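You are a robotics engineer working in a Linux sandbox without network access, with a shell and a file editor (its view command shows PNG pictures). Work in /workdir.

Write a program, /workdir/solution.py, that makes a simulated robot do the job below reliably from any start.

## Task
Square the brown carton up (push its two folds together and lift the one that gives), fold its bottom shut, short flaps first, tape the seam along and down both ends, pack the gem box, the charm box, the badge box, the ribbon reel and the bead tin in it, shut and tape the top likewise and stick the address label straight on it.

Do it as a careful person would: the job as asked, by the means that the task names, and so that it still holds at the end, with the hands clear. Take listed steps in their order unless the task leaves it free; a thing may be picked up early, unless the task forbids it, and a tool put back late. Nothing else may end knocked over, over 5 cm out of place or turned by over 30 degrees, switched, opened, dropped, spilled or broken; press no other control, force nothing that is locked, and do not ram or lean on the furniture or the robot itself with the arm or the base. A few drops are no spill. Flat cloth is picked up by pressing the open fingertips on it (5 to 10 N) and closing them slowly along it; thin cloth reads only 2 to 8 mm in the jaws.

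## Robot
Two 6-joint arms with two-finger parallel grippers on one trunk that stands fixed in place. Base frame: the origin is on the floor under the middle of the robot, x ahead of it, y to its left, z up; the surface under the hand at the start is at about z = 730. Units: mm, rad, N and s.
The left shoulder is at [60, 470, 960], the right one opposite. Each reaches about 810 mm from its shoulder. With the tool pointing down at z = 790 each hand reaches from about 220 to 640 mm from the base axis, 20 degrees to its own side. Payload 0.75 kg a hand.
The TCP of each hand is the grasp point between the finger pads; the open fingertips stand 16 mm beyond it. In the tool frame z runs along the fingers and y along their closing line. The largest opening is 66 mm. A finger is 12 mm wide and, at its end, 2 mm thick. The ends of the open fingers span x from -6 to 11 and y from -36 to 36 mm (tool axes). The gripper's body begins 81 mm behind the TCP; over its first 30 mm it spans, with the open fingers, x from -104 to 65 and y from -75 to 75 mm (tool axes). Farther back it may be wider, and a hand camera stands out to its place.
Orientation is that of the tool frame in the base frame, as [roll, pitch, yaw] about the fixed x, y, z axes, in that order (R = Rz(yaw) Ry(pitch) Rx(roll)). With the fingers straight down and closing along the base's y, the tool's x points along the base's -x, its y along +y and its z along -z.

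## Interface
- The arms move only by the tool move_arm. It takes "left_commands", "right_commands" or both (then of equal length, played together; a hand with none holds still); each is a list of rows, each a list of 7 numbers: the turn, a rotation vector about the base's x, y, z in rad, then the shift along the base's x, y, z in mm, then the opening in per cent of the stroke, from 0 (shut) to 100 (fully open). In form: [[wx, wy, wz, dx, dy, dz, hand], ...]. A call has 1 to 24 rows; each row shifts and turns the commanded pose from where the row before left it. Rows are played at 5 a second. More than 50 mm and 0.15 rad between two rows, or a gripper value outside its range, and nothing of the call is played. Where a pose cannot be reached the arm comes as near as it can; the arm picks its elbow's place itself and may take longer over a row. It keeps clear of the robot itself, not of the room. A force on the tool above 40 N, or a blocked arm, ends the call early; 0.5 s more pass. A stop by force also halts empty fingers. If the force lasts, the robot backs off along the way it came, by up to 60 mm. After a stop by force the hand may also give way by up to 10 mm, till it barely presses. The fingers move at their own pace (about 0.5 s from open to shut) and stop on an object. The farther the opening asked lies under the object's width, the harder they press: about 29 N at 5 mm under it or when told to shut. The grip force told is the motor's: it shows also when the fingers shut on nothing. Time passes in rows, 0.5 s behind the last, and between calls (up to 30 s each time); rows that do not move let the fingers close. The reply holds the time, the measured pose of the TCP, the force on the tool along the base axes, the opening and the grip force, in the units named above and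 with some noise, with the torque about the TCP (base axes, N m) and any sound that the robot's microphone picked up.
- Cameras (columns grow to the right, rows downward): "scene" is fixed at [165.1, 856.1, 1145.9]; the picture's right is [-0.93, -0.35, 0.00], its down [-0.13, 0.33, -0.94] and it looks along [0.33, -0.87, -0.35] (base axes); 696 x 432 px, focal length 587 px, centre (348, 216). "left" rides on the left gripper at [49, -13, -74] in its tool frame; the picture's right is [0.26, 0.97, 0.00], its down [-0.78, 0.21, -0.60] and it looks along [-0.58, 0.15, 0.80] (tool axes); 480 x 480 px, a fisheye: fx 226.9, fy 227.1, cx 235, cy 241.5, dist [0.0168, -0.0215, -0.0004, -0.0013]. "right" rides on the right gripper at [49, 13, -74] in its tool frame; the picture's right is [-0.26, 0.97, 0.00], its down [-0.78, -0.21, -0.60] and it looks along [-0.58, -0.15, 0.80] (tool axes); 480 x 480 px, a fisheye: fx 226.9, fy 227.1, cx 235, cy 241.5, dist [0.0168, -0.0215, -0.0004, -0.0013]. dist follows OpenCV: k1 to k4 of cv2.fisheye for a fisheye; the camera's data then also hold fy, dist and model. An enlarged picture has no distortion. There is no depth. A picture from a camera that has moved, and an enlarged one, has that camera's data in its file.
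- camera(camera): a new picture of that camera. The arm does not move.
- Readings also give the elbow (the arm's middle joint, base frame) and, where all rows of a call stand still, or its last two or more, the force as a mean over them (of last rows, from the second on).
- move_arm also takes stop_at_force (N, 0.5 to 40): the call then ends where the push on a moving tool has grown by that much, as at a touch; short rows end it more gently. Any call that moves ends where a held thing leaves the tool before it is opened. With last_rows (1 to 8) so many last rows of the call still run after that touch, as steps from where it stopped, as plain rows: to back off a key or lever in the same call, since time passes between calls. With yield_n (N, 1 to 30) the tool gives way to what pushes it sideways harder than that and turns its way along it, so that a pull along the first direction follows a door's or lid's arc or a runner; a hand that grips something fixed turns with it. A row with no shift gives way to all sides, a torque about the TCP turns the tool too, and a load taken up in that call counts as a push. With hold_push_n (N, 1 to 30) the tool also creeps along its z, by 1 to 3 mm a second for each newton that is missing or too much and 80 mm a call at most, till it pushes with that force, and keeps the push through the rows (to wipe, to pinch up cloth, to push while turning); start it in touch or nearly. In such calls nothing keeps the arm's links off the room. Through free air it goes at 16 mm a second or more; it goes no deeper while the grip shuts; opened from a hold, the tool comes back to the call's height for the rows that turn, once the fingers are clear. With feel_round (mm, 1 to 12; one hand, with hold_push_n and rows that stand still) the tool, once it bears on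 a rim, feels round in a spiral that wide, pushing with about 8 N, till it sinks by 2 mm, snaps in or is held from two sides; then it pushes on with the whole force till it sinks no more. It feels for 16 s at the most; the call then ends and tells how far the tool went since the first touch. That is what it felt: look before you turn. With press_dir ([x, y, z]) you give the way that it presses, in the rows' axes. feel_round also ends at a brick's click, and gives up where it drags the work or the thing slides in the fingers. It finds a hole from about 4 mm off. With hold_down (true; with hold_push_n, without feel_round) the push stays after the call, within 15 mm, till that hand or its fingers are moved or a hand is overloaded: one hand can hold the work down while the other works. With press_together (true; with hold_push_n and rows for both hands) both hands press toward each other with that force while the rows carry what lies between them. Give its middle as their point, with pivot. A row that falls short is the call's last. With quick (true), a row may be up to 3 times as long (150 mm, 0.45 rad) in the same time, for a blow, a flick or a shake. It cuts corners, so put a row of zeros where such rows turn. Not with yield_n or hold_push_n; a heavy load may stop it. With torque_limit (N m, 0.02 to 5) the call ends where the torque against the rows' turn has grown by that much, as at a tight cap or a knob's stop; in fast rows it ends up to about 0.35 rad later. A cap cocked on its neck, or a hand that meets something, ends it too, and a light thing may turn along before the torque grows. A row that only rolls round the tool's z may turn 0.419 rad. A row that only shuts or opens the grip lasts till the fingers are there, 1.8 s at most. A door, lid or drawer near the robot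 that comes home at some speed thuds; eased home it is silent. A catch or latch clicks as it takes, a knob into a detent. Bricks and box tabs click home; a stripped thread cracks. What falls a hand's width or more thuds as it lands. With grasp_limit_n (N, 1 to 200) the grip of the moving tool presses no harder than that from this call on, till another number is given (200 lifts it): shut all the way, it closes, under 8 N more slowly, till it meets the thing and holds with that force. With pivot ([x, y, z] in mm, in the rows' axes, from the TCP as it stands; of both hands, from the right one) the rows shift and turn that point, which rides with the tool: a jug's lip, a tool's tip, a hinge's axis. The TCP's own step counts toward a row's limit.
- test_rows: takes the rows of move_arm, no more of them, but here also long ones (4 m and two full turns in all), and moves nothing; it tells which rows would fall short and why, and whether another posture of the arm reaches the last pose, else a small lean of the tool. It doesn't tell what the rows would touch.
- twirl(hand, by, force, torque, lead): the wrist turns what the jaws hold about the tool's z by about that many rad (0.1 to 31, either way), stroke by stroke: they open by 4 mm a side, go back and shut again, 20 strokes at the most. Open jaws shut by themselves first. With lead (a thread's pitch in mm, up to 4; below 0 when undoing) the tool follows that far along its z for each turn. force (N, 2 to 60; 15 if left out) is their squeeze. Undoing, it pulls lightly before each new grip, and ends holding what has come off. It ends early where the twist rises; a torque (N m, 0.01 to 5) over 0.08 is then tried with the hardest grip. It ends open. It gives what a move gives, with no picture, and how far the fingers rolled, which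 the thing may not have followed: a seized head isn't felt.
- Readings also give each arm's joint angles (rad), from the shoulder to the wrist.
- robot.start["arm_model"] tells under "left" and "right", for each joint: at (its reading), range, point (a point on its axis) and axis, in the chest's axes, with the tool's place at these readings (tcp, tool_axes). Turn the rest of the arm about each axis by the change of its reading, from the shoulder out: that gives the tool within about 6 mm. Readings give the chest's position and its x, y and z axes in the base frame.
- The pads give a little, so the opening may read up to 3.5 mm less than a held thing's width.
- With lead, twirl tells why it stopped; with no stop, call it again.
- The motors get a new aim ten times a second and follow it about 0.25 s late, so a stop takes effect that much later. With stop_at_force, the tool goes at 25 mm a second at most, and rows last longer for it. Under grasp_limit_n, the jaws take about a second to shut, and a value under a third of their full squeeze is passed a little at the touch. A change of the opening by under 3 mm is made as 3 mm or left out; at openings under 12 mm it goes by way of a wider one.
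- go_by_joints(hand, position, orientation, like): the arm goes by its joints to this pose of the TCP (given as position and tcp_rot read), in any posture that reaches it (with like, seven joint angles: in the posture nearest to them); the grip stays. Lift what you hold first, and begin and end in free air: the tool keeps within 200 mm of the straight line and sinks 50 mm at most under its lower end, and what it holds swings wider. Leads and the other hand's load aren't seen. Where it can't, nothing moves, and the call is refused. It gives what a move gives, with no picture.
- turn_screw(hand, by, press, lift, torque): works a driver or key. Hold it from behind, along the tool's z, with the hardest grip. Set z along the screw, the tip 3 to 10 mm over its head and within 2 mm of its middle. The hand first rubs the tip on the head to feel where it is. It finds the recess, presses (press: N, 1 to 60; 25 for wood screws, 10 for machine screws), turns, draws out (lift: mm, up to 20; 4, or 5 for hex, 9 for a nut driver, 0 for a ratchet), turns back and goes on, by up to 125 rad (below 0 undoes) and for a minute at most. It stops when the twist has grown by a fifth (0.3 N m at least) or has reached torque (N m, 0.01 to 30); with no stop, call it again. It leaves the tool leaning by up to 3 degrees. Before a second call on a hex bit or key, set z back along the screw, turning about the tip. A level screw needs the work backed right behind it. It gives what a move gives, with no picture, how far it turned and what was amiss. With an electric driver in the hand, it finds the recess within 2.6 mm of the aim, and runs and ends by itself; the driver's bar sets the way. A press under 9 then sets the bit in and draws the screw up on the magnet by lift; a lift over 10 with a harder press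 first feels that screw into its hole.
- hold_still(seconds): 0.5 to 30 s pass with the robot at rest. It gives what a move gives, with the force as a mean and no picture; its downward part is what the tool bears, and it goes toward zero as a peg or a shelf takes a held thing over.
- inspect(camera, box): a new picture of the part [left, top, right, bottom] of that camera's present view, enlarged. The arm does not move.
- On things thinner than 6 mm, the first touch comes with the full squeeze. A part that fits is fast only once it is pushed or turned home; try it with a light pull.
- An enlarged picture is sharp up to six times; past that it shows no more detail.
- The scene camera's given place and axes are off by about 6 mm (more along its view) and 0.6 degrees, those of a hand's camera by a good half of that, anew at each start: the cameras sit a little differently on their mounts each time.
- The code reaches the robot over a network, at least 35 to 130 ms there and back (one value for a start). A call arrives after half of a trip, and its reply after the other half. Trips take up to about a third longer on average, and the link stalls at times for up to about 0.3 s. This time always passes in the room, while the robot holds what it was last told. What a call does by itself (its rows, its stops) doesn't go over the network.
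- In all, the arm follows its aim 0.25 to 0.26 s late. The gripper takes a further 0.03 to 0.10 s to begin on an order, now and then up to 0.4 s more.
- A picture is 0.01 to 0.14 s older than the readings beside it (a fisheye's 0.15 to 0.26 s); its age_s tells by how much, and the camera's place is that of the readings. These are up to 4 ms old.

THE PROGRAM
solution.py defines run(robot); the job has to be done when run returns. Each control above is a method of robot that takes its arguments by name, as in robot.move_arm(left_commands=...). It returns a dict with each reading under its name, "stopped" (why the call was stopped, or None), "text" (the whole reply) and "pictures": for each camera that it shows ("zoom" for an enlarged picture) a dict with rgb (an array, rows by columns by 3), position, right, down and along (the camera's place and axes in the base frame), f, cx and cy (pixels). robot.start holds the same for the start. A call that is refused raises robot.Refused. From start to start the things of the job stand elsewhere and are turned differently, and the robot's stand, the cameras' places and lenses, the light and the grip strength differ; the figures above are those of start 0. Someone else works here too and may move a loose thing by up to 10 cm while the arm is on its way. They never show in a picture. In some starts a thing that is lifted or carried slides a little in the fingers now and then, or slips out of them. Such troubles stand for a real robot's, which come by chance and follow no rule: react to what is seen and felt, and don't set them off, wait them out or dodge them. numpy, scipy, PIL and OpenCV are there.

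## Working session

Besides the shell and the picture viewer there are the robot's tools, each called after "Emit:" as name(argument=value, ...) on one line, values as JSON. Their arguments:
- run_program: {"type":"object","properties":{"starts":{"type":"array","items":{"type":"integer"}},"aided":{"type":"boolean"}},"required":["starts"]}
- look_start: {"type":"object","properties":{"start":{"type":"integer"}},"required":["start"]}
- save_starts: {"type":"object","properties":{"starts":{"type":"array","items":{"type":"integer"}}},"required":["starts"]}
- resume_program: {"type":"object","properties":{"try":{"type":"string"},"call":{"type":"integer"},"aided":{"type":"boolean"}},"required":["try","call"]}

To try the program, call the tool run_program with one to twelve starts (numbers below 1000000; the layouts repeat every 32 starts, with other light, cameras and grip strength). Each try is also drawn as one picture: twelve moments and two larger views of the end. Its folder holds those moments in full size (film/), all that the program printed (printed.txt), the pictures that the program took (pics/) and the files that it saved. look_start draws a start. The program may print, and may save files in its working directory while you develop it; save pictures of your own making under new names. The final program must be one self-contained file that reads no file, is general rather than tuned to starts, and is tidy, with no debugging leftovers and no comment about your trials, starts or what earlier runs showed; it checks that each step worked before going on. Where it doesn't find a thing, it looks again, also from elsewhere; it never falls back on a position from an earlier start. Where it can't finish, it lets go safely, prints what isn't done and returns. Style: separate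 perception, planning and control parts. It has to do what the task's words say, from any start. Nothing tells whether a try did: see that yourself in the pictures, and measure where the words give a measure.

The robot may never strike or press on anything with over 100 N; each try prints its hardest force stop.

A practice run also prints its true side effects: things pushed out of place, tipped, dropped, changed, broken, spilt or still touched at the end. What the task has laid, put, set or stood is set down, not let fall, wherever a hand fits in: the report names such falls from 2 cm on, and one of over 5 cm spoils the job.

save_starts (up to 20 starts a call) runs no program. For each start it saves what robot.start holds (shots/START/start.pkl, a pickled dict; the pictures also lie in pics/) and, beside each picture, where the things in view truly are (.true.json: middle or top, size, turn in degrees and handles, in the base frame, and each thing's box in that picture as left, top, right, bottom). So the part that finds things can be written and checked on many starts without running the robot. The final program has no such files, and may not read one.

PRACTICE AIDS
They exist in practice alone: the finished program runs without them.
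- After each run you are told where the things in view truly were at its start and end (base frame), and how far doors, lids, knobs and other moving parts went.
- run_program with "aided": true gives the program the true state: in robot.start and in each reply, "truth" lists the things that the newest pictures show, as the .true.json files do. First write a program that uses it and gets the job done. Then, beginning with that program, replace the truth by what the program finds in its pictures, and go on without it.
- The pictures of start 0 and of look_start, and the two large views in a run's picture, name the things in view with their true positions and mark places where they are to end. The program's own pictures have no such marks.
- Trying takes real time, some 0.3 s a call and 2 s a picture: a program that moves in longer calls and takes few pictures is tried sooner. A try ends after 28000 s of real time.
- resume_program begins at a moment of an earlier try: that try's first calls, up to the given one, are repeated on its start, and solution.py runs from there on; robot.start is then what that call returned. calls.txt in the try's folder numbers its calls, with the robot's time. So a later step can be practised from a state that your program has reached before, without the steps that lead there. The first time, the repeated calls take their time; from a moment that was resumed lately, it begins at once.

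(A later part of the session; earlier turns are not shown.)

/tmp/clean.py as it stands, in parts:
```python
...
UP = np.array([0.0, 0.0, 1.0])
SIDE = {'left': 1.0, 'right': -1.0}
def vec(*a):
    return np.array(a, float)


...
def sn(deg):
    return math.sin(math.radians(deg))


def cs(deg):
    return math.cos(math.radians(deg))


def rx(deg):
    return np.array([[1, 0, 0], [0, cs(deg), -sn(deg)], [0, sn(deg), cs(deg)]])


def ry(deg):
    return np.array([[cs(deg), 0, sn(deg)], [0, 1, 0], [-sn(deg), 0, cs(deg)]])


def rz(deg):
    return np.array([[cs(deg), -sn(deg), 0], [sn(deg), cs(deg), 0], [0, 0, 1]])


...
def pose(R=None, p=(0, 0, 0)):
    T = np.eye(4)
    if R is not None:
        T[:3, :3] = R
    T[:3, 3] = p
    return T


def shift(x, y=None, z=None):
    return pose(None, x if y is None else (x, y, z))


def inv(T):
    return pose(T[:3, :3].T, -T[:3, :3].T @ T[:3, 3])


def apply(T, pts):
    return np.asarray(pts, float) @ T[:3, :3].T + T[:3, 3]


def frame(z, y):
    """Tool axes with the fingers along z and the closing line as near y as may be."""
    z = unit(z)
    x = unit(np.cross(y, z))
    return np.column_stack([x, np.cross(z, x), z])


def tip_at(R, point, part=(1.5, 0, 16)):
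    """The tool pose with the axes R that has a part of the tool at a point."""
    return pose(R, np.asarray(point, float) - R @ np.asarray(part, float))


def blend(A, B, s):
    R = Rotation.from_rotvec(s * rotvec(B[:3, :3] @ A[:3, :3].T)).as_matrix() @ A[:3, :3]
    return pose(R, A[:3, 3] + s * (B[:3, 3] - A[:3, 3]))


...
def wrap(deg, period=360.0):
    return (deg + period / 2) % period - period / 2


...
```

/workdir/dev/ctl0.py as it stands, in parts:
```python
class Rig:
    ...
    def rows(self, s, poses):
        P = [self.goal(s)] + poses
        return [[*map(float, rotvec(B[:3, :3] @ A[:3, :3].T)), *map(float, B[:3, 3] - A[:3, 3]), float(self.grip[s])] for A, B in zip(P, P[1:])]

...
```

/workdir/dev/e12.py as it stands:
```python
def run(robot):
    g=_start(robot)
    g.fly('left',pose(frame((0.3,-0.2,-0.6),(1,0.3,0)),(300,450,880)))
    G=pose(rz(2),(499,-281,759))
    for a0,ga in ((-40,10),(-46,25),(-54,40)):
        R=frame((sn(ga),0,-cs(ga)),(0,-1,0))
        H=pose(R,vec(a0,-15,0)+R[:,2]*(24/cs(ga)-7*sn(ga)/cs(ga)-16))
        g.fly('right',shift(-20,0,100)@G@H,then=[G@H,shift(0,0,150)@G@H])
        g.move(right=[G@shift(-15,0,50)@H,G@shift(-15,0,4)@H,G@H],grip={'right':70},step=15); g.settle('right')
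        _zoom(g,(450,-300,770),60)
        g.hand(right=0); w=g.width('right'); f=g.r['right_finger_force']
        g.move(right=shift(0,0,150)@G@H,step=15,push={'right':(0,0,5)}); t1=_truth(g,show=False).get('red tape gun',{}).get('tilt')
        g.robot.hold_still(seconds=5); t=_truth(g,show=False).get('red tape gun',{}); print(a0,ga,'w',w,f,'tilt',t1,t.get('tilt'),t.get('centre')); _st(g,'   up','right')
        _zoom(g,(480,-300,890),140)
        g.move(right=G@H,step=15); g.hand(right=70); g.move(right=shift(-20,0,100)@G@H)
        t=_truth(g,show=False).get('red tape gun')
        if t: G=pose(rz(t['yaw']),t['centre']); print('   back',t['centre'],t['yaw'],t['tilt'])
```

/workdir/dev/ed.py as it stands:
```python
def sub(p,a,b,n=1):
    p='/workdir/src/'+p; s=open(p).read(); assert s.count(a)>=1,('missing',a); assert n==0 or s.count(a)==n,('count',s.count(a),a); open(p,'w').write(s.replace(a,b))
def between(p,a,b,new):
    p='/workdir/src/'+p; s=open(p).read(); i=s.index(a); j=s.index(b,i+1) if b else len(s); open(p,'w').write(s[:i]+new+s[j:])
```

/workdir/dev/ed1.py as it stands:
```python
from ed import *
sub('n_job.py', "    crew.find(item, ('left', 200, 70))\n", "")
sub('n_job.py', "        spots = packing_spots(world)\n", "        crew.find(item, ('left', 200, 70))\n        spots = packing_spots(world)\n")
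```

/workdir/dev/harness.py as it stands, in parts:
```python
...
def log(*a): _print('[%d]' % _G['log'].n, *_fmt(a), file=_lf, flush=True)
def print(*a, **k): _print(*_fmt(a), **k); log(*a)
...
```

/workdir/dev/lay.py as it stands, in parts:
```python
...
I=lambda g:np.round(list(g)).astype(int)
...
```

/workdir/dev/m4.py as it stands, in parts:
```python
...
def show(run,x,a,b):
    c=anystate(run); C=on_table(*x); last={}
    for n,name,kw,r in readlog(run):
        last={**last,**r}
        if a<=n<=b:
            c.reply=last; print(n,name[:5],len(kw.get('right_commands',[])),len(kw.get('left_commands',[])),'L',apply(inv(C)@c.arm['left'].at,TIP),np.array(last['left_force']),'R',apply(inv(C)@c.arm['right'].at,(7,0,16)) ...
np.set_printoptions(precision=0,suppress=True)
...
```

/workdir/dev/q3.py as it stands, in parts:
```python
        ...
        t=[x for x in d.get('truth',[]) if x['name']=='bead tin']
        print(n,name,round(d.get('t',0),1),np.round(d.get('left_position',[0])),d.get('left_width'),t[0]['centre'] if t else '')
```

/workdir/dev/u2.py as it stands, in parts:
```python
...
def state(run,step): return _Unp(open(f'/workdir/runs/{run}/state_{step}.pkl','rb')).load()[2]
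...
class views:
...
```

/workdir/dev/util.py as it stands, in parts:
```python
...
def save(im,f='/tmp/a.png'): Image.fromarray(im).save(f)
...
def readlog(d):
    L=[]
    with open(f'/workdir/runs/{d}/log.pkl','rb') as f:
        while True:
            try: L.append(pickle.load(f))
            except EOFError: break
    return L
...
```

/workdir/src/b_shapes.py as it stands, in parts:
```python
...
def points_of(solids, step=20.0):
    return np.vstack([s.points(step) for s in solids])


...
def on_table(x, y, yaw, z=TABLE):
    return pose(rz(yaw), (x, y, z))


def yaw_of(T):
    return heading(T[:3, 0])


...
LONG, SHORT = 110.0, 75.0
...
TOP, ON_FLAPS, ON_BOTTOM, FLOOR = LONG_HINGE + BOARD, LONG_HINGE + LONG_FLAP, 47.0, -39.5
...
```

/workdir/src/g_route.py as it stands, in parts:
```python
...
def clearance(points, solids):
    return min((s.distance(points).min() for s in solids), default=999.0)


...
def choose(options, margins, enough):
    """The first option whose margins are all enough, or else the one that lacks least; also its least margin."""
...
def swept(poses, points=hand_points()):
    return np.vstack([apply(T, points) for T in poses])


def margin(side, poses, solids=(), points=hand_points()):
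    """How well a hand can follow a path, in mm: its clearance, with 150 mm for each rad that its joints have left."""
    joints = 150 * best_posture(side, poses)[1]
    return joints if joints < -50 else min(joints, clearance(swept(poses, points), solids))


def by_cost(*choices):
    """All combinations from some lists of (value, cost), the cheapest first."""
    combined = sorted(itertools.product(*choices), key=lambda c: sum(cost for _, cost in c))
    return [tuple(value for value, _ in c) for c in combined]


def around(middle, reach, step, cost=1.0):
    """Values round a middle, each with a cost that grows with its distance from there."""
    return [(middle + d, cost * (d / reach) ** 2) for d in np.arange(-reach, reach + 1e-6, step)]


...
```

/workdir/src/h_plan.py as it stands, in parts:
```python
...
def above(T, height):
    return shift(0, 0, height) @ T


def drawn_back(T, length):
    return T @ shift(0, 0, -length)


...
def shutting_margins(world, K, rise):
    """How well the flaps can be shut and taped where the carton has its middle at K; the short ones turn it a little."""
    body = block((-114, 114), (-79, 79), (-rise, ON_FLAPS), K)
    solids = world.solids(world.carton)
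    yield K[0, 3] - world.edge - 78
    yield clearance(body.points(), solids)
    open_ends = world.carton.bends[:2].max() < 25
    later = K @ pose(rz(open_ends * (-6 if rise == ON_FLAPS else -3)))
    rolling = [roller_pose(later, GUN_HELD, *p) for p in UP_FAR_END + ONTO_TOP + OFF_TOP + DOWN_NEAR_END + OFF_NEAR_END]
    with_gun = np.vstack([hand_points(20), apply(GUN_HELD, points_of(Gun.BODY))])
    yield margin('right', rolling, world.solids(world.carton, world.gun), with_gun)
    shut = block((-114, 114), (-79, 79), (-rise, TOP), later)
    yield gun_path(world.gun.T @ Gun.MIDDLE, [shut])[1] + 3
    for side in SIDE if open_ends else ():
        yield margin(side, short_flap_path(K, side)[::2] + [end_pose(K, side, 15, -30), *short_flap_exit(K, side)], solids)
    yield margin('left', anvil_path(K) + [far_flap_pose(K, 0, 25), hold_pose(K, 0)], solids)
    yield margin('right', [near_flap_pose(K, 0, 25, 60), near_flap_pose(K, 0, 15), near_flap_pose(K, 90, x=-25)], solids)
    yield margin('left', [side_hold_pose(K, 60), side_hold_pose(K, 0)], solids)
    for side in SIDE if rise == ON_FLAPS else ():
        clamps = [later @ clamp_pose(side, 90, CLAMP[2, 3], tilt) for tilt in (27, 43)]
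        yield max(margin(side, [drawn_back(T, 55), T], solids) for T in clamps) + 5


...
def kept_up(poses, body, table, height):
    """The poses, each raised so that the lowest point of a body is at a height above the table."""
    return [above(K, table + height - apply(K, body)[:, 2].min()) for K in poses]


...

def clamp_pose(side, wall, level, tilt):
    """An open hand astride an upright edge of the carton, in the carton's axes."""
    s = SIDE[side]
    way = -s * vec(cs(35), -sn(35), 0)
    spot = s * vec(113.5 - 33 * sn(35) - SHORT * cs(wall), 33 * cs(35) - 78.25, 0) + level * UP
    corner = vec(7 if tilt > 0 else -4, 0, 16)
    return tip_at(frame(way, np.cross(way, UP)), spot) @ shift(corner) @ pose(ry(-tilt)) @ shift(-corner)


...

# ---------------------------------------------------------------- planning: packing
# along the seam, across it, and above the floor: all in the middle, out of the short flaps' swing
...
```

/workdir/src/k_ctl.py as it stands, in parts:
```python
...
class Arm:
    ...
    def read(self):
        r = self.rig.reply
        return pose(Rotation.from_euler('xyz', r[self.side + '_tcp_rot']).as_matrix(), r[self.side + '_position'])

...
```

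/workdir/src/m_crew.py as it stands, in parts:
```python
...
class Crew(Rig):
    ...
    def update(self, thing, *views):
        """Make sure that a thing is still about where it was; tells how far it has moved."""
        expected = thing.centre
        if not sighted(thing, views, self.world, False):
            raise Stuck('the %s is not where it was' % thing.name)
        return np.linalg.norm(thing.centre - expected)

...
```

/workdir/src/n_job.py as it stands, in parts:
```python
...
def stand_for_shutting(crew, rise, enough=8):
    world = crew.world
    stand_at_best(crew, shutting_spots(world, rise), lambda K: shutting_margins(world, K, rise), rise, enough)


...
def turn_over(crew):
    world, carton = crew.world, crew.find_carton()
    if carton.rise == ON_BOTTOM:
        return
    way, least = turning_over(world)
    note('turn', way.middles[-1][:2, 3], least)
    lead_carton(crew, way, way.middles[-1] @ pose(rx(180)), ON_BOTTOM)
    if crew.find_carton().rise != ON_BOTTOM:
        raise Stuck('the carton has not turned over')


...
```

```bash
cd /workdir/dev; cat > e1.py <<'E'
from ed import *
between('h_plan.py','def clamp_pose(side','# ---------------------------------------------------------------- planning: packing','''def clamp_pose(side, wall, level, tilt, angle):
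    """An open hand astride an upright edge of the carton, at an angle to the seam; in the carton's axes."""
    s = SIDE[side]
    way = -s * vec(cs(angle), -sn(angle), 0)
    spot = s * vec(113.5 - 33 * sn(angle) - SHORT * cs(wall), 33 * cs(angle) - 78.25, 0) + level * UP
    corner = vec(7 if tilt > 0 else -4, 0, 16)
    return tip_at(frame(way, np.cross(way, UP)), spot) @ shift(corner) @ pose(ry(-tilt)) @ shift(-corner)


CLAMP = pose(rz(-28.4), (0, 0, -23))
CLAMP_STYLES = by_cost(around(35, 8, 8, 0.3) + [(52, 1.5)], [(35, 0), (45, 0.5), (55, 2)])


class Lead:
    """The carton's way between two hands that press on opposite upright edges of it. `margins` finds the hands' ways."""

    def __init__(self, world, middles, level, lift):
        self.world, self.middles, self.level, self.lift, self.hands = world, middles, level, lift, {}

    def hand_way(self, side, tilt, angle):
        """The hand slopes down to the carton at both ends of the way, whichever side of that is up."""
        tilts = [(tilt if K[2, 2] > 0 else 35) * K[2, 2] for K in self.middles]
        return [K @ clamp_pose(side, self.world.carton.wall, self.level, t, angle) for K, t in zip(self.middles, tilts)]

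    def margins(self):
        world, carton = self.world, self.world.carton
        solids, body = world.solids(carton), apply(inv(carton.K), points_of(carton.solids()))
        yield self.middles[-1][0, 3] - world.edge - 55
        yield clearance(swept(self.middles[1:], body) + self.lift * UP, solids) + 10
        for side in SIDE:
            def margins(hands):
                yield margin(side, [drawn_back(hands[0], 55), hands[0]], solids)
                yield margin(side, [hands[-1], drawn_back(hands[-1], 55)], solids + [world.top])
                yield margin(side, [hands[0], *(above(T, self.lift) for T in hands[::2]), hands[-1]], solids + [world.top])

            self.hands[side], least = choose((self.hand_way(side, *style) for style in CLAMP_STYLES), margins, 12)
            yield least


def turning_over(world):
    """Half a turn about the line between two opposite upright edges; and its margin."""
    carton = world.carton
    K = carton.K
    body = apply(inv(K), points_of(carton.solids()))

    def lead(x, y, axis):
        middles = [blend(K @ CLAMP, on_table(x, y, axis), t) @ pose(rx(180 * t)) @ inv(CLAMP) for t in np.linspace(0, 1, 13)]
        return Lead(world, kept_up(middles, body, carton.x[3], 0), CLAMP[2, 3], 20)

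    options = by_cost(around(K[0, 3] + 20, 40, 20), around(K[1, 3] + 45, 60, 30), around(100, 20, 10))
    return choose(itertools.starmap(lead, options), Lead.margins, 12)


def sliding(world, K1):
    """A way to bring the standing carton's middle to K1 without its flaps; and its margin."""
    carton = world.carton
    level, lift = (CLAMP[2, 3], 8) if carton.rise == ON_FLAPS else (15, 0)
    way = Lead(world, [blend(carton.K, K1, t) for t in np.linspace(0, 1, 7)], level, lift)
    return way, min(way.margins())


''')
sub('h_plan.py','''        clamps = [later @ clamp_pose(side, 90, CLAMP[2, 3], tilt) for tilt in (27, 43)]
''','''        clamps = [K @ clamp_pose(side, 90, CLAMP[2, 3], *style) for style in ((27, 35), (43, 35), (43, 45))]
''')
E
python3 e1.py; cat > f2.py <<'E'
exec(open("lay.py").read())
for r in (36,63,37,54,58,34,40,42,52,53):
    c=state('094_start%d'%r,'tape'); w=c.world; K=w.carton.K; t0=time.time()
    way,m=turning_over(w); E=way.middles[-1]
    st={s:[st for st in CLAMP_STYLES if np.allclose(way.hand_way(s,*st),way.hands[s])][0] for s in SIDE}
    print(r,np.round(w.carton.x[:3]),'->',np.round(E[:2,3]),round(yaw_of(E)),I(way.margins()),st,'%.0fs'%(time.time()-t0),flush=True)
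E
python3 f2.py
```

```text
36 [359. -31. 155.] -> [419. -16.] 52 [125  24  13  16] {'left': (43.0, 45), 'right': (43.0, 35)} 15s
63 [384. -49. 156.] -> [424.  -4.] 62 [124  17  15  17] {'left': (35.0, 45), 'right': (43.0, 45)} 3s
37 [391. -86. 163.] -> [451. -41.] 62 [99 39 -2 14] {'left': (35.0, 55), 'right': (43.0, 55)} 19s
54 [369. -42. 156.] -> [409.   3.] 52 [105  33  12  18] {'left': (43.0, 45), 'right': (43.0, 35)} 7s
58 [351. -29. 154.] -> [411. -14.] 52 [115  17  12  23] {'left': (43.0, 45), 'right': (43.0, 35)} 15s
34 [431. -87. 145.] -> [451. -42.] 72 [103  41  32  14] {'left': (35.0, 35), 'right': (35.0, 45)} 0s
40 [417. -84. 144.] -> [437. -39.] 72 [89 50 42 15] {'left': (35.0, 35), 'right': (43.0, 45)} 0s
42 [352.  -6. 147.] -> [412. -21.] 52 [108  15  12  14] {'left': (35.0, 45), 'right': (35.0, 35)} 17s
52 [448. -28. 152.] -> [468.  17.] 72 [64 34 43 18] {'left': (35.0, 35), 'right': (35.0, 45)} 0s
53 [383. -34. 154.] -> [423. -19.] 62 [125  24  14  17] {'left': (35.0, 45), 'right': (43.0, 45)} 4s
```

```bash
cd /workdir/dev; cat > e2.py <<'E'
from ed import *
sub('n_job.py','''    way, least = turning_over(world)
''','''    way, least = turning_over(world)
    if least < -3:
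        stand_for_shutting(crew, ON_FLAPS)
        way, least = turning_over(world)
''')
E
python3 e2.py; sed -n '/== pack/,$p' ../runs/094_start42/log.txt | cut -c1-200 | sed 's/| BBF.*LTF/| LTF/'; grep -E "^\[(28[5-9]|29|30|31)" ../runs/094_start42/log.txt | cut -c1-150 | head -8
```

```text
[522] == pack 522 (cpu 5) [393  48 135  87]
[529] carton [392  47 135 727  86   1  -1   1   2  47] 0.78 err [ 9.3  3.  -2.5] -0.1 | LTF=0 LW=92 RBF=90 RTF=0 RW=92
[529] spot [465 -90 148 138   0  19  13  14  13  37  35  36]
[529] carry right -12.36
[544] carton [455 -79 151 728  88  -1  -2   0   2  47] 0.77 err [11.6 -0.9 -2.2] 0.9 | LTF=0 LW=92 RBF=90 RTF=0 RW=92
[544] carry right 7.39
[559] carton [454 -81 150 728  88  -2  -3  -1   1  47] 0.80 err [10.2 -0.3 -2. ] 0.4 | LTF=0 LW=92 RBF=90 RTF=0 RW=92
[559] carry right 8.56
[574] carton [454 -82 150 729  88  -2  -3  -1   2  47] 0.81 err [10.3 -0.5 -1.4] 0.2 | LTF=0 LW=92 RBF=90 RTF=0 RW=92
[581]    short [3.8 4.9 0.4] [-1.   0.2  1.4]
[583]    [583] STOP stopped in row 2 (left hand): the held thing left the tool <shut_carton:2265 fold_short_flaps:2107>
[585]    pinch [17.0, 33.6]
[595] carton [453 -86 151 728  88  85  85   0   1  47] 0.76 err [ 9.4 -0.3 -1.6] 0.2 | LTF=77 LW=92 RBF=90 RTF=90 RW=92
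[595] spot [425  30 156  98  23  10  65  32  44  65]
[595] carry right -11.44
[610] carton [426  28 157 727  87  85  85   0   1  47] 0.77 err [10.6  0.5 -2.5] 0.7 | LTF=77 LW=92 RBF=90 RTF=90 RW=92
[615]    near [ 1.1  2.3 -2.6]
[616]    near [-2.3  2.9  8.3]
[617]    [617] STOP stopped in row 4 (right hand): the force on the tool passed its limit at 40 N (the readings are from after the stop) <shut_carton:2268 fold_long_flaps:2144>
[617] a move ended early; backing off
[617]      at [617] shut_carton:2268 fold_long_flaps:2144 move:1651
[632] carton [445  63 158 728  87  85  86  12   0  47] 0.83 err [ 9.6  0.4 -2.4] 0.3 | LTF=79 LW=92 RBF=90 RTF=90 RW=92
[632] spot [425  30 156  98  23  10  65  32  44  65]
[632] carry left 30.11
[647] carton [426  32 157 728  88  85  86  12   0  47] 0.80 err [ 9.4  0.7 -2.9] 0.1 | LTF=77 LW=92 RBF=90 RTF=90 RW=92
[648] the right hand cannot reach its place; backing off
[648]      at [648] shut_carton:2265 fold_short_flaps:2091 fly:1761
[659] carton [426  32 157 728  87  85  86  11   0  47] 0.78 err [ 9.3  0.7 -3.1] 0.1 | LTF=77 LW=92 RBF=90 RTF=90 RW=92
[659] spot [425  30 156  98  23  10  65  32  44  65]
[660] the right hand cannot reach its place; backing off
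[660]      at [660] shut_carton:2265 fold_short_flaps:2091 fly:1761
[672] carton [426  32 157 728  87  85  86  12   0  47] 0.75 err [ 9.2  0.7 -2.9] 0.2 | LTF=77 LW=92 RBF=90 RTF=90 RW=92
[672] spot [425  30 156  98  23  10  65  32  44  65]
[674] the right hand cannot reach its place; backing off
[674]      at [674] shut_carton:2265 fold_short_flaps:2091 fly:1761
[678] FAILED Stuck('the right hand cannot reach its place')
[678] rss 210
[314] carton [383  37  48 728  89  -2   0   0   3  47] 0.87 err [11.   1.6 -2. ] -0.6 | BBF=90 BTF=0 BW=88 FBF=90 FTF=2 LBF=90 LTF=0 LW=92 RBF=90 RTF=
[315] == turn 315 (cpu 9) [383  37  48  89]
[318] gem box [383 453  99 726] 0.99 err [9.6 1.8] 0.3
[318] spot [390  45 135  86  53  26  59]
[318] carry left 40.29
```

```bash
cd /workdir/dev; cat vs.py | head -20; ls ../runs/094_start42/pics | awk -F_ '$1>=515 && $1<=612' | tr '\n' ' '; grep -E "^\[[0-9]+\] +(in|down|held|pick)" ../runs/094_start42/log.txt | cut -c1-130; for r in ../runs/094_*; do grep -h "pinch \[" $r/log.txt | sed 's/.*pinch//' | tr '\n' ' '; echo; done
```

```text
from u2 import *
V=views(sys.argv[1]); ns=[int(a) for a in sys.argv[3:]] or list(V)
ims=[]
for n in ns:
    k=min(V,key=lambda m:abs(m-n)); im=V[k].rgb.copy(); cv2.putText(im,str(k),(5,20),0,0.7,(255,255,0),2); ims.append(im)
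save(tile(ims,int(sys.argv[2])))
525_left.json 525_left.png 528_right.json 528_right.png 539_left.json 539_left.png 542_left.json 542_left.png 545_right.json 545_right.png 549_left.json 549_left.png 560_left.json 560_left.png 563_right.json 563_right.png 571_left.json 571_left.png 576_left.json 576_left.png 579_right.json 579_right.png 592_left.json 592_left.png 595_right.json 595_right.png 608_left.json 608_left.png 611_right.json 611_right.png [344] pick gem box 27.86 48.2 [-2.7 -0.2 -2.6]
[349]    held [-0.5  0.3 -2.   0.1 -0.8 -0.3] 0.98
[356]    down [-0.6  1.3 -1.3]
[357]    down [-0.3  1.  -1. ]
[361]    in gem b True [ 2.2  1.2 -0.4] []
[401] pick charm box 22.33 47.8 [ 1.3  1.7 -0. ]
[405]    held [-0.2  0.1  0.4 -2.3  0.2  0.8] 0.97
[414]    down [-1.1 -0.4 -0.6]
[415]    down [-1.  -1.4 -3. ]
[419]    in charm True [-2.6  4.5  1. ] []
[432] pick ribbon reel 35.24 50.2 [-1.4  0.9 -1.8]
[439]    held [-3.3 -0.1 -0.2  0.6  0.4 -0.1] 1.0
[448]    down [-1.4 -1.5  0.1]
[449]    down [-0.4 -0.  -0.9]
[453]    in ribbo True [ 1.4 -1.1 -0.1] []
[471] pick bead tin 24.66 51.6 [ 1.6  0.1 -0.3]
[476]    held [-0.7  0.3  0.9  0.2  0.3 -0.1] 1.0
[485]    down [-0.5  1.3  0.4]
[486]    down [-0.4  0.3  0.3]
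[490]    in bead  True [0.6 1.3 1.5] []
[506] pick badge box 50.02 43.0 [ 0.1 -1.6 -1. ]
[510]    held [-0.7  0.3 -1.1 -0.8  1.7 -0.2] 0.95
[516]    down [-0.3 -0.3 -0.9]
[517]    down [-0.9 -0.1 -0.6]
[521]    in badge True [-1.2  2.  -1. ] []
 [17.8, 18.9]  [18.9, 18.5] 
 [18.9, 18.2] 
 [18.5, 17.8] 
 [17.9, 17.6]  [18.3, 18.3] 
 [17.6, 19.0]  [17.0, 33.6] 
 [19.9, 19.9]  [19.6, 18.5] 
 [17.7, 18.0]  [18.4, 18.4] 
 [18.6, 17.6] 
 [18.7, 17.3]  [18.7, 18.7] 
 [18.4, 17.3] 
```

```bash
cd /workdir/dev; cat > f3.py <<'E'
from u2 import *
for n,name,kw,r in readlog('094_start42'):
    if 582<=n<=586: print(n,name,{k:(len(v),v[-1][-1]) for k,v in kw.items() if 'comm' in k},r.get('left_width'),r.get('right_width'),r.get('left_finger_force'),r.get('right_finger_force'),r.get('left_force'),r.get('right_force'))
V=views('094_start42'); ims=[]
for k in list(V):
    if 519<=k<=595 and k in (520,521,573,574,594,595,543,544): 
        im=V[k].rgb.copy(); cv2.putText(im,str(k),(5,20),0,0.7,(255,255,0),2); ims.append(im)
        t=V[k].truth; print(k,[(n[:5],np.round(x['centre']),x.get('tilt')) for n,x in t.items() if n in ('gem box','charm box','ribbon reel','bead tin','badge box')])
print([k for k in V if k>515])
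save(tile(ims,3))
E
python3 f3.py
```

```text
582 move_arm {'left_commands': (4, 100.0), 'right_commands': (4, 100.0)} 66.0 66.0 0.0 0.1 [-9.6, 13.7, 5.4] [-10.4, -7.7, 6.2]
583 move_arm {'left_commands': (3, 27.27272727272727), 'right_commands': (3, 27.27272727272727)} 17.2 33.6 3.5 32.5 [-10.4, 14.7, 0.4] [-1.1, -1.2, 1.0]
584 move_arm {'left_commands': (3, 27.27272727272727), 'right_commands': (3, 27.27272727272727)} 17.2 33.6 4.1 32.7 [-9.7, 12.6, 0.1] [-1.5, -0.7, 1.0]
585 hold_still {} 17.0 33.6 4.2 32.6 [-8.4, 12.0, 0.6] [-0.8, -1.0, 0.6]
586 move_arm {'left_commands': (3, 100.0), 'right_commands': (3, 100.0)} 65.6 65.6 0.5 0.4 [-0.9, 1.7, -1.1] [6.8, 5.1, -0.1]
521 [('gem b', array([421.,  36., 751.]), 8), ('charm', array([345.,  34., 751.]), 4), ('badge', array([361.,  32., 777.]), 4), ('ribbo', array([396.,  94., 750.]), 6), ('bead ', array([418.,  71., 777.]), 2)]
544 [('gem b', array([485., -78., 751.]), 8), ('charm', array([ 412., -100.,  751.]), 4), ('badge', array([428., -99., 777.]), 4), ('ribbo', array([446., -29., 750.]), 6), ('bead ', array([473., -45., 777.]), 1)]
574 [('gem b', array([485., -82., 751.]), 8), ('charm', array([ 412., -103.,  751.]), 4), ('badge', array([ 428., -102.,  777.]), 4), ('ribbo', array([446., -33., 750.]), 6), ('bead ', array([473., -49., 777.]), 2)]
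595 [('gem b', array([484., -84., 751.]), 6), ('charm', array([ 413., -108.,  751.]), 4), ('badge', array([ 429., -105.,  777.]), 4), ('ribbo', array([442., -33., 750.]), 6), ('bead ', array([470., -51., 777.]), 1)]
[521, 526, 529, 541, 544, 556, 559, 571, 574, 591, 595, 607, 610, 628, 632, 644, 647, 656, 659, 668, 672]
```

View /tmp/a.png

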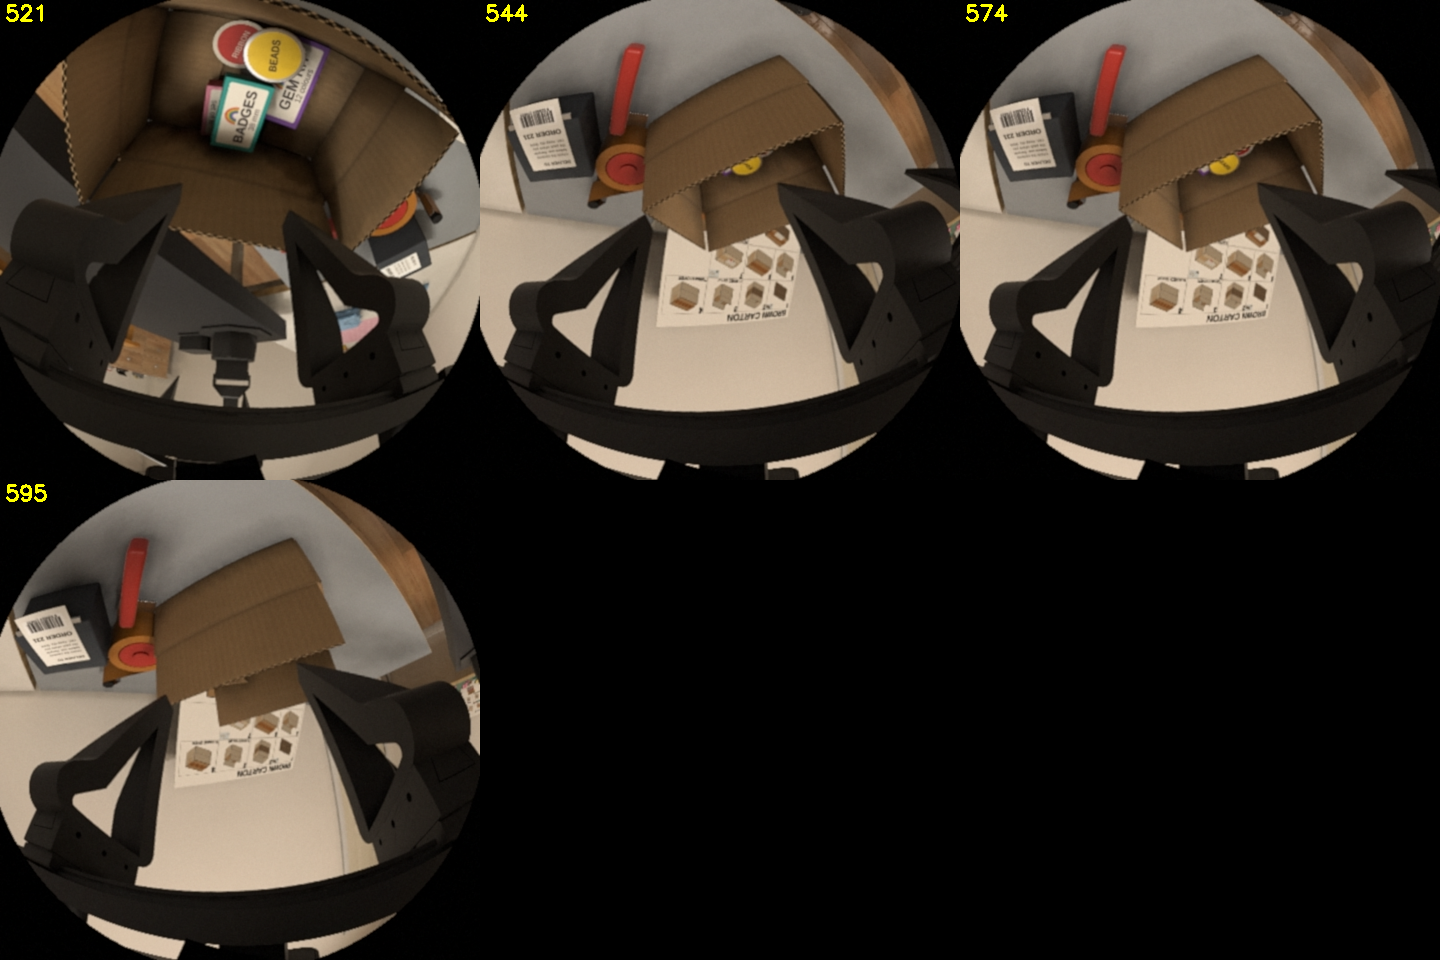

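```bash
cd /workdir/dev; cat > f4.py <<'E'
from u2 import *
N=('gem box','charm box','ribbon reel','bead tin','badge box')
for r in sys.argv[1:]:
    txt=open(f'../runs/{r}/log.txt').read()
    ins=[int(a) for a in re.findall(r'\[(\d+)\] +in ',txt)]
    cs_=[(int(a),np.array(b.split(),float),np.array(c.split(),float),float(d)) for a,b,c,d in re.findall(r'\[(\d+)\] carton \[([^\]]+)\] \S+ err \[([^\]]+)\] (\S+)',txt)]
    last={}; rows={}
    for n,name,kw,rp in readlog(r):
        if name=='camera' and rp.get('truth'): rows[n]={t['name']:t for t in rp['truth']}
    print(r)
    later=[c[0] for c in cs_ if c[0]>ins[-1]][:3]
    for n in ins+later:
        c=[c for c in cs_ if c[0]<=n][-1]; K=on_table(*(c[1][:2]-c[2][:2]),c[1][2]-c[3])
        T={}
        for m in sorted(rows):
            if n-4<=m<=n: T.update(rows[m])
        o=[]
        for nm in N:
            if nm in T:
                p=apply(inv(K),T[nm]['centre'])
                if abs(p[0])<110 and abs(p[1])<75: o.append('%s %.0f,%.0f t%d'%(nm[:3],p[0],p[1],T[nm].get('tilt',0))+(' y%.0f'%wrap(T[nm]['yaw']-yaw_of(K),90) if 'box' in nm else ''))
        print('  ',n,' | '.join(o))
E
python3 f4.py 094_start{34,40,42,52,53,58}
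```

```text
094_start34
   370 gem -26,-15 t6 y1
   406 gem -27,-15 t6 y2 | cha 23,35 t5 y3
   441 gem -28,-15 t6 y1 | cha 23,35 t5 y3 | rib 24,-42 t3
   476 gem -28,-15 t6 y1 | cha 23,34 t5 y3 | rib 24,-43 t4 | bea -9,-40 t1
   508 gem -29,-16 t6 y1 | cha 22,34 t5 y3 | rib 24,-43 t4 | bea -9,-40 t1 | bad 4,26 t4 y1
   516 gem -28,-16 t6 y2 | cha 23,34 t5 y4 | rib 25,-43 t4 | bea -8,-40 t1 | bad 4,26 t4 y2
   531 gem -29,-15 t6 y1 | cha 22,35 t5 y3 | rib 24,-43 t6 | bea -9,-40 t2 | bad 3,27 t4 y1
   553 gem -28,-15 t6 y1 | cha 24,34 t5 y2 | rib 26,-43 t6 | bea -9,-41 t2 | bad 5,27 t4 y0
094_start40
   359 gem -23,-19 t5 y2
   395 gem -24,-19 t5 y2 | cha 25,34 t6 y3
   425 gem -29,-20 t7 y-4 | cha 26,34 t6 y3 | rib 29,-48 t7
   460 gem -29,-19 t7 y-4 | cha 27,34 t6 y3 | rib 29,-47 t7 | bea -6,-46 t2
   492 gem -30,-19 t7 y-4 | cha 26,35 t6 y2 | rib 28,-47 t7 | bea -7,-46 t2 | bad 7,25 t5 y-3
   499 gem -31,-19 t7 y-4 | cha 25,34 t6 y2 | rib 27,-47 t7 | bea -8,-47 t2 | bad 6,24 t5 y-3
   515 gem -29,-19 t7 y-4 | cha 27,34 t6 y2 | rib 30,-47 t7 | bea -5,-46 t2 | bad 9,25 t5 y-3
   535 gem -30,-18 t7 y-4 | cha 26,35 t6 y1 | rib 27,-48 t6 | bea -7,-46 t2 | bad 9,25 t5 y-2
094_start42
   361 gem -25,-22 t6 y2
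   419 gem -25,-22 t6 y6 | cha 23,33 t4 y4
   453 gem -32,-21 t8 y1 | cha 20,34 t4 y4 | rib 26,-45 t6
   490 gem -35,-22 t7 y1 | cha 18,34 t4 y4 | rib 24,-44 t6 | bea -7,-44 t2
   521 gem -34,-21 t8 y1 | cha 18,34 t4 y4 | rib 24,-44 t6 | bea -8,-43 t2 | bad 5,25 t4 y1
   529 gem -33,-21 t8 y1 | cha 20,34 t4 y4 | rib 26,-45 t6 | bea -6,-44 t2 | bad 7,24 t4 y1
   544 gem -36,-21 t8 y1 | cha 16,35 t4 y4 | rib 22,-44 t6 | bea -9,-43 t1 | bad 3,26 t4 y1
   559 gem -35,-21 t8 y1 | cha 17,34 t4 y4 | rib 23,-44 t6 | bea -8,-44 t2 | bad 4,25 t4 y0
094_start52
   361 gem -23,-20 t6 y0
   397 gem -29,-21 t6 y3 | cha 20,34 t5 y5
   432 gem -27,-20 t6 y2 | cha 23,35 t5 y5 | rib 27,-43 t5
   491 gem -26,-21 t5 y2 | cha 24,35 t5 y5 | rib 28,-43 t5 | bea -5,-43 t1
   527 gem -28,-21 t6 y2 | cha 22,35 t5 y5 | rib 27,-44 t6 | bea -7,-43 t2 | bad 2,26 t4 y0
   536 gem -29,-21 t6 y2 | cha 22,34 t5 y4 | rib 26,-45 t6 | bea -8,-44 t2 | bad 2,25 t4 y-0
   553 gem -26,-20 t6 y2 | cha 24,34 t5 y5 | rib 28,-44 t6 | bea -6,-43 t2 | bad 5,25 t4 y-0
   573 gem -27,-19 t6 y2 | cha 23,35 t5 y4 | rib 28,-43 t6 | bea -6,-43 t2 | bad 4,26 t4 y-1
094_start53
   398 gem -26,-18 t6 y0
   431 gem -26,-18 t6 y1 | cha 24,34 t2 y2
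   462 gem -31,-18 t7 y1 | cha 22,32 t6 y2 | rib 23,-47 t6
   496 gem -28,-18 t7 y1 | cha 24,33 t6 y2 | rib 26,-46 t6 | bea -7,-44 t2
   531 gem -28,-19 t7 y1 | cha 24,33 t6 y2 | rib 26,-47 t6 | bea -7,-44 t2 | bad 3,27 t3 y2
   539 gem -26,-19 t7 y2 | cha 25,33 t6 y2 | rib 27,-47 t6 | bea -5,-44 t2 | bad 4,27 t3 y2
   562 gem -29,-19 t7 y1 | cha 23,33 t6 y2 | rib 25,-46 t6 | bea -7,-44 t2 | bad 3,27 t3 y2
   579 gem -27,-19 t6 y1 | cha 27,32 t6 y1 | rib 28,-47 t6 | bea -5,-45 t2 | bad 6,26 t4 y1
094_start58
   364 gem -20,-20 t5 y-1
   397 gem -24,-19 t6 y4 | cha 25,35 t6 y4
   432 gem -26,-21 t6 y4 | cha 24,35 t6 y4 | rib 30,-44 t7
   485 gem -26,-20 t6 y2 | cha 25,35 t6 y4 | rib 29,-44 t7 | bea -5,-42 t2
   518 gem -26,-20 t6 y2 | cha 25,35 t6 y4 | rib 29,-44 t7 | bea -6,-42 t2 | bad 4,26 t4 y0
   529 gem -25,-21 t6 y2 | cha 26,35 t6 y4 | rib 30,-44 t7 | bea -4,-42 t2 | bad 5,25 t4 y0
   544 gem -26,-21 t6 y3 | cha 23,35 t6 y4 | rib 29,-44 t7 | bea -5,-43 t2 | bad 3,25 t4 y0
   566 gem -26,-20 t6 y2 | cha 24,34 t6 y5 | rib 28,-45 t7 | bea -8,-43 t2 | bad 4,26 t4 y0
```

```bash
cd /workdir/dev; cat ../src/e_see.py
```

```text
# ---------------------------------------------------------------- perception: finding things by their outlines
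def table_white(views):
    """The colour of the grey table in one camera, as a gain for each channel."""
    seen = []
    for v in views:
        flat, px = v.flattened(shift(0, 0, TABLE), np.arange(360, 620, 8.0), np.arange(-400, 420, 8.0))
        seen.append(flat[sample(v.free, px) > 0.5].astype(float))
    rgb = np.vstack(seen)
    rgb = rgb[(rgb.min(1) > 60) & (rgb.max(1) < 240)]
    rgb /= rgb.mean(1, keepdims=True)
    white = np.ones(3)
    for leeway in (0.2, 0.12, 0.07, 0.04):
        white = np.median(rgb[np.abs(rgb - white).max(1) < leeway], 0)
    return white


def mosaic(views, image, z, xs, ys):
    """What the views show of a level plane, each place mostly from the cameras right above it."""
    X, Y = np.meshgrid(xs, ys, indexing='ij')
    pts = np.dstack([X, Y, np.full_like(X, z)])
    total, weight = np.zeros(X.shape), np.full(X.shape, 1e-9)
    for v in views:
        px = v.project(pts)
        w = sample(v.free, px) * ((v.eye[2] - z) / np.linalg.norm(pts - v.eye, axis=2)) ** 8
        total += w * sample(image(v), px)
        weight += w
    return total / weight


def table_edge(views):
    """The x at which the grey top begins."""
    xs = np.arange(205, 460, 2.0)
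    grey = lambda bright, colour: ((np.abs(colour) < 0.1) & (bright > 60)).astype(np.float32)
    share = mosaic(views, lambda v: grey(*v.colours), TABLE, xs, np.arange(-400, 420, 6.0)).mean(1)
    return xs[ndimage.gaussian_filter1d(share, 2, order=1).argmax()]


def board_solid(marks):
    """The leaning instruction board, from the marks that were seen on it."""
    marks = marks[(marks[:, 0] > 560) & (marks[:, 0] < 950) & (np.abs(marks[:, 2] - TABLE - 160) < 75)]
    if len(marks) < 30:
        return block((0, 300), (-500, 500), (-50, 400), pose(ry(30), (600, 0, TABLE)))
    foot = np.median(marks[:, 0] - math.tan(math.radians(30)) * (marks[:, 2] - TABLE))
    y0, y1 = np.percentile(marks[:, 1], (3, 97))
    return block((-3, 300), (y0 - 60, y1 + 60), (-50, 400), pose(ry(30), (foot, 0, TABLE)))


def outline(view, solids, step):
    """Where a body stands out from what is behind it: for each such point of an edge its solid's number,
    its place in that solid's axes, and the outward normal in the picture."""
    edges = [s.edges(step) for s in solids]
    k = np.repeat(np.arange(len(solids)), [len(p) for p, _ in edges])
    own = np.vstack([p for p, _ in edges])
    pts = np.vstack([apply(s.T, p) for s, (p, _) in zip(solids, edges)])
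    rays = pts - view.eye
    aside = np.cross(rays, np.vstack([d @ s.T[:3, :3].T for s, (_, d) in zip(solids, edges)]))
    aside *= (np.linalg.norm(rays, axis=1) / view.f[0] / (np.linalg.norm(aside, axis=1) + 1e-9))[:, None]
    tests = rays + vec(-0.3, 0.3, -3, 3)[:, None, None] * aside
    hit = np.isfinite(np.min([s.entry(view.eye, tests) for s in solids], 0))
    out = np.where(hit[0], 1, -1)
    px = view.project(pts)
    keep = (hit[0] != hit[1]) & ~np.where(hit[0], hit[3], hit[2]) & (sample(view.free, px) > 0.5)
    for screen in view.screens:
        keep &= np.isinf(screen.entry(view.eye, rays))
    normals = view.project(pts + out[:, None] * aside) - px
    return k[keep], own[keep], (normals / (np.linalg.norm(normals, axis=1, keepdims=True) + 1e-9))[keep]


def placed(solids, k, own):
    T = np.array([s.T for s in solids])[k]
    return np.einsum('nij,nj->ni', T[:, :3, :3], own) + T[:, :3, 3]


class Match:
    """A model laid on pictures: its figures, and the number and share of its outline points that lie on edges."""

    def __init__(self, x, hits, share):
        self.x, self.hits, self.share = x, hits, share


def fit(views, model, x, spread, step=8.0, reaches=(9, 5, 3, 2)):
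    """Draw a model onto the edges in some views. model(x) gives solids for each colour; `spread` tells how far
    each figure may be off."""
    x0, spread = np.r_[x, 0.0], np.r_[spread, 0.7]
    x, hits, points = x0, 0, 0
    for reach in reaches:
        found, parts = [], model(x[:-1])
        for v in views:
            for colour, solids in parts.items():
                k, own, n = outline(v, solids, step)
                if len(k):
                    px = v.project(placed(solids, k, own))
                    off, fall = find_edges(v.tint(colour), px, n, reach)
                    found.append((v, colour, k, own, n, px + off[:, None] * n, fall))
        if not found:
            return Match(x[:-1], 0, 0.0)
        sure = np.clip((np.concatenate([f[-1] for f in found]) - 0.12) / 0.2, 0, 1)

        def misses(x):
            parts = model(x[:-1])
            return x[-1] + np.concatenate([((v.project(placed(parts[colour], k, own)) - seen) * n).sum(1)
                                           for v, colour, k, own, n, seen, _ in found])

        for scale in (reach / 2, reach / 3):
            w = 0.5 * sure / np.hypot(scale, misses(x))
            x = gauss_newton(lambda x: np.r_[w * misses(x), (x - x0) / spread], x, 0.02)
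        hits, points = np.sum((np.abs(misses(x)) < 1.5) & (sure > 0.4)), len(sure)
    return Match(x[:-1], hits, hits / points)


def search(views, model, x, span, turns, pitch=7.0):
    """The likeliest few starts for a fit, with a model's first figures (x, y, yaw) varied."""
    moves = np.arange(-(span // pitch), span // pitch + 1) * pitch
    moves = np.stack(np.meshgrid(moves, moves, [0.0], indexing='ij'), -1)[:, :, 0]
    scores = np.zeros((len(turns), *moves.shape[:2]))
    for v in views:
        blur = max(1.0, 0.6 * pitch * v.f[0] / np.linalg.norm(v.eye - (x[0], x[1], TABLE + 50)))
        soft = {colour: cv2.GaussianBlur(v.tint(colour), (0, 0), blur) for colour in model(x)}
        for i, turn in enumerate(turns):
            for colour, solids in model(np.r_[x[:2], x[2] + turn, x[3:]]).items():
                k, own, n = outline(v, solids, 2.5 * pitch)
                if len(k):
                    px = v.project(placed(solids, k, own) + moves[:, :, None])
                    fall = sample(soft[colour], px - blur * n) - sample(soft[colour], px + blur * n)
                    scores[i] += (fall * sample(v.free, px)).sum(-1)
    peaks = np.argwhere(scores == ndimage.maximum_filter(scores, (3, 5, 5), mode='nearest'))
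    peaks = sorted(peaks, key=lambda p: -scores[tuple(p)])[:3]
    return [np.r_[x[:2] + moves[a, b, :2], x[2] + turns[i], x[3:]] for i, a, b in peaks]


def locate(views, model, x, spread, span, turns, step=8.0, pitch=7.0):
    """Search for a model round a guess, and fit it."""
    starts = search(views, model, np.asarray(x, float), span, turns, pitch)
    return max((fit(views, model, s, spread, step) for s in starts), key=lambda m: m.hits * m.share)


def best_views(views, point, count):
    """Those views that have a point well in sight, near and from above."""
    def merit(v):
        ring = v.project(np.asarray(point) + [(40 * cs(a), 40 * sn(a), 0) for a in range(0, 360, 45)])
        way = v.eye - point
        return sample(v.free, ring).mean() * way[2] / (way @ way)
    ranked = sorted(views, key=merit, reverse=True)[:count]
    return [v for v in ranked if merit(v) >= 0.35 * merit(ranked[0])]


def blobs(views, colour, z, size, xs, ys, board):
    """The places off the board with the most of a colour within a size, the best first."""
    amount = mosaic(views, lambda v: v.tint(colour) ** (4 if colour == 'white' else 1), z, xs, ys)
    amount = ndimage.white_tophat(amount, round(1.3 * size / (xs[1] - xs[0])), mode='nearest')
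    amount *= board.distance(np.stack(np.meshgrid(xs, ys, [TABLE], indexing='ij'), -1)[:, :, 0]) > 0
    amount = ndimage.gaussian_filter(amount, 0.55 * size / (xs[1] - xs[0]), mode='constant')
    peaks = np.argwhere((amount == ndimage.maximum_filter(amount, 9)) & (amount > max(0.01, 0.3 * amount.max())))
    return [vec(xs[i], ys[j], z) for i, j in sorted(peaks, key=lambda p: -amount[tuple(p)])[:4]]


def sighted(thing, views, world, anywhere=True):
    """Find a thing in some views, first where it was last seen; tells whether it is there."""
    step = 2 + thing.size / 25
    good = lambda m: m.share >= thing.share and m.hits >= 20
    found, variants = [], thing.variants()
    if thing.x is not None:
        near = best_views(views, thing.centre, 4)
        found = [fit(near, thing.parts, x, thing.spread(x), step) for x in variants]
    if anywhere and not any(m.share > thing.share + 0.15 for m in found):
        xs, ys = np.arange(world.edge - 20, world.edge + 520, 5), np.arange(-700, 700, 5.0)
        height = world.table + thing.centre_at(variants[0])[2] - variants[0][3]
        for point in blobs(views, thing.colour, height, thing.size, xs, ys, world.board):
            for x in variants:
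                x = np.r_[x[:2] + (point - thing.centre_at(x))[:2], x[2], world.table, x[4:]]
                found.append(locate(best_views(views, point, 4), thing.parts, x, thing.spread(x),
                                    thing.span, thing.turns, step, 4 + thing.size / 40))
    others = [t.centre[:2] for t in world.loose if t.x is not None and t is not thing and not t.in_hand]
    found = [m for m in found if all(np.linalg.norm(thing.centre_at(m.x)[:2] - c) > 0.3 * thing.size for c in others)]
    best = max(found, key=lambda m: (good(m), m.hits * m.share), default=None)
    if best and (good(best) or thing.x is None):
        thing.hint = best.x[:2]
    if best and good(best):
        thing.x, thing.match = best.x, best
    return best is not None and good(best)


def seen_in_hand(thing, view, held):
    """A held thing's pose in the tool's axes, from the pose that it should have."""
    slid = lambda x: pose(ry(x[3]) @ rx(x[4]) @ rz(x[5]), x[:3]) @ held
    model = lambda x: thing.parts_at(view.tool @ slid(x))
    found = [fit([view], model, vec(0, 0, z, turn, 0, 0), (8, 1.5, 8, 10, 2, 2), 3, (16, 10, 5, 3))
             for z, turn in ((0, 0), (0, 12), (0, -12), (10, 0))]
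    best = max(found, key=lambda m: m.hits * m.share)
    thing.match = best
    return slid(best.x) if best.share >= 0.5 and best.hits >= 20 else held


def label_in_hand(label, views, tool, held):
    """The held label's pose in the tool's axes, from the pose that it should have; None if it is not there."""
    grip = shift(label.HELD, 0, 0)
    slid = lambda x: held @ grip @ pose(rz(x[2]), (x[0], x[1], 0)) @ inv(grip)
    model = lambda x: {'white': label.drooping(tool @ slid(x), x[3])}
    found = [fit(views, model, vec(0, 0, turn, droop), (3, 6, 10, 15), 4, (16, 10, 5, 3))
             for turn in (0, -10, 10) for droop in (5, 25)]
    label.match = max(found, key=lambda m: m.hits * m.share)
    return slid(label.match.x) if label.match.share >= 0.4 and label.match.hits >= 15 else None


def label_on_top(label, views, K):
    """The label's place and turn on the top of a carton; None if it is not there."""
    model = lambda x: label.parts_at(on_table(*x))
    match = locate(views, model, vec(*K[:2, 3], yaw_of(K), K[2, 3] + TOP), (10, 10, 10, 2), 70, np.arange(-20, 21, 10), 5)
    L = inv(K) @ on_table(*match.x)
    return (*L[:2, 3], yaw_of(L)) if match.share >= 0.4 and match.hits >= 20 else None


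def tape_shown(views, K, depth):
    """For each stretch of the seam and of both ends, down to a depth, how much richer its colour is than that of the
    card beside it; infinite for one that no view shows."""
    stretches = [((s, 0, TOP), UP) for s in np.linspace(-102, 102, 13)]
    stretches += [((end * (LONG + BOARD), 0, TOP - z), vec(end, 0, 0)) for end in (1, -1) for z in np.arange(16, depth, 10)]
    across = np.outer([(10, 13, 16), (-10, -13, -16), (42, 48, 54), (-42, -48, -54)], (0, 1, 0))
    found, saturations = [], [np.abs(v.colours[1]) for v in views]
    for point, normal in stretches:
        pts, ratios = apply(K, point + across), []
        for v, saturation in zip(views, saturations):
            px, rays = v.project(pts), pts - v.eye
            hidden = any((s.entry(v.eye, rays) < 1).any() for s in v.screens)
            if not hidden and sample(v.free, px).min() > 0.5 and unit(rays[0]) @ K[:3, :3] @ normal < -0.12:
                rich = np.median(sample(saturation, px).reshape(4, 3), 1)
                ratios.append(rich[:2].min() / max(rich[2:].mean(), 0.05))
        found.append(max(ratios, default=np.inf))
    return np.array(found)


def seen_inside(item, view, K):
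    """Whether enough of an item's colour shows in the open carton, thin lines left out."""
    grid = np.stack(np.meshgrid(np.arange(-120, 121.0), np.arange(-82, 83.0), [0.0], indexing='ij'), -1)[:, :, 0]
    px = view.project(apply(K, grid))
    coloured = sample(view.tint(item.colour), px) * sample(view.free, px) > 0.6
    return ndimage.binary_opening(coloured, np.ones((4, 4))).sum() > 500
```

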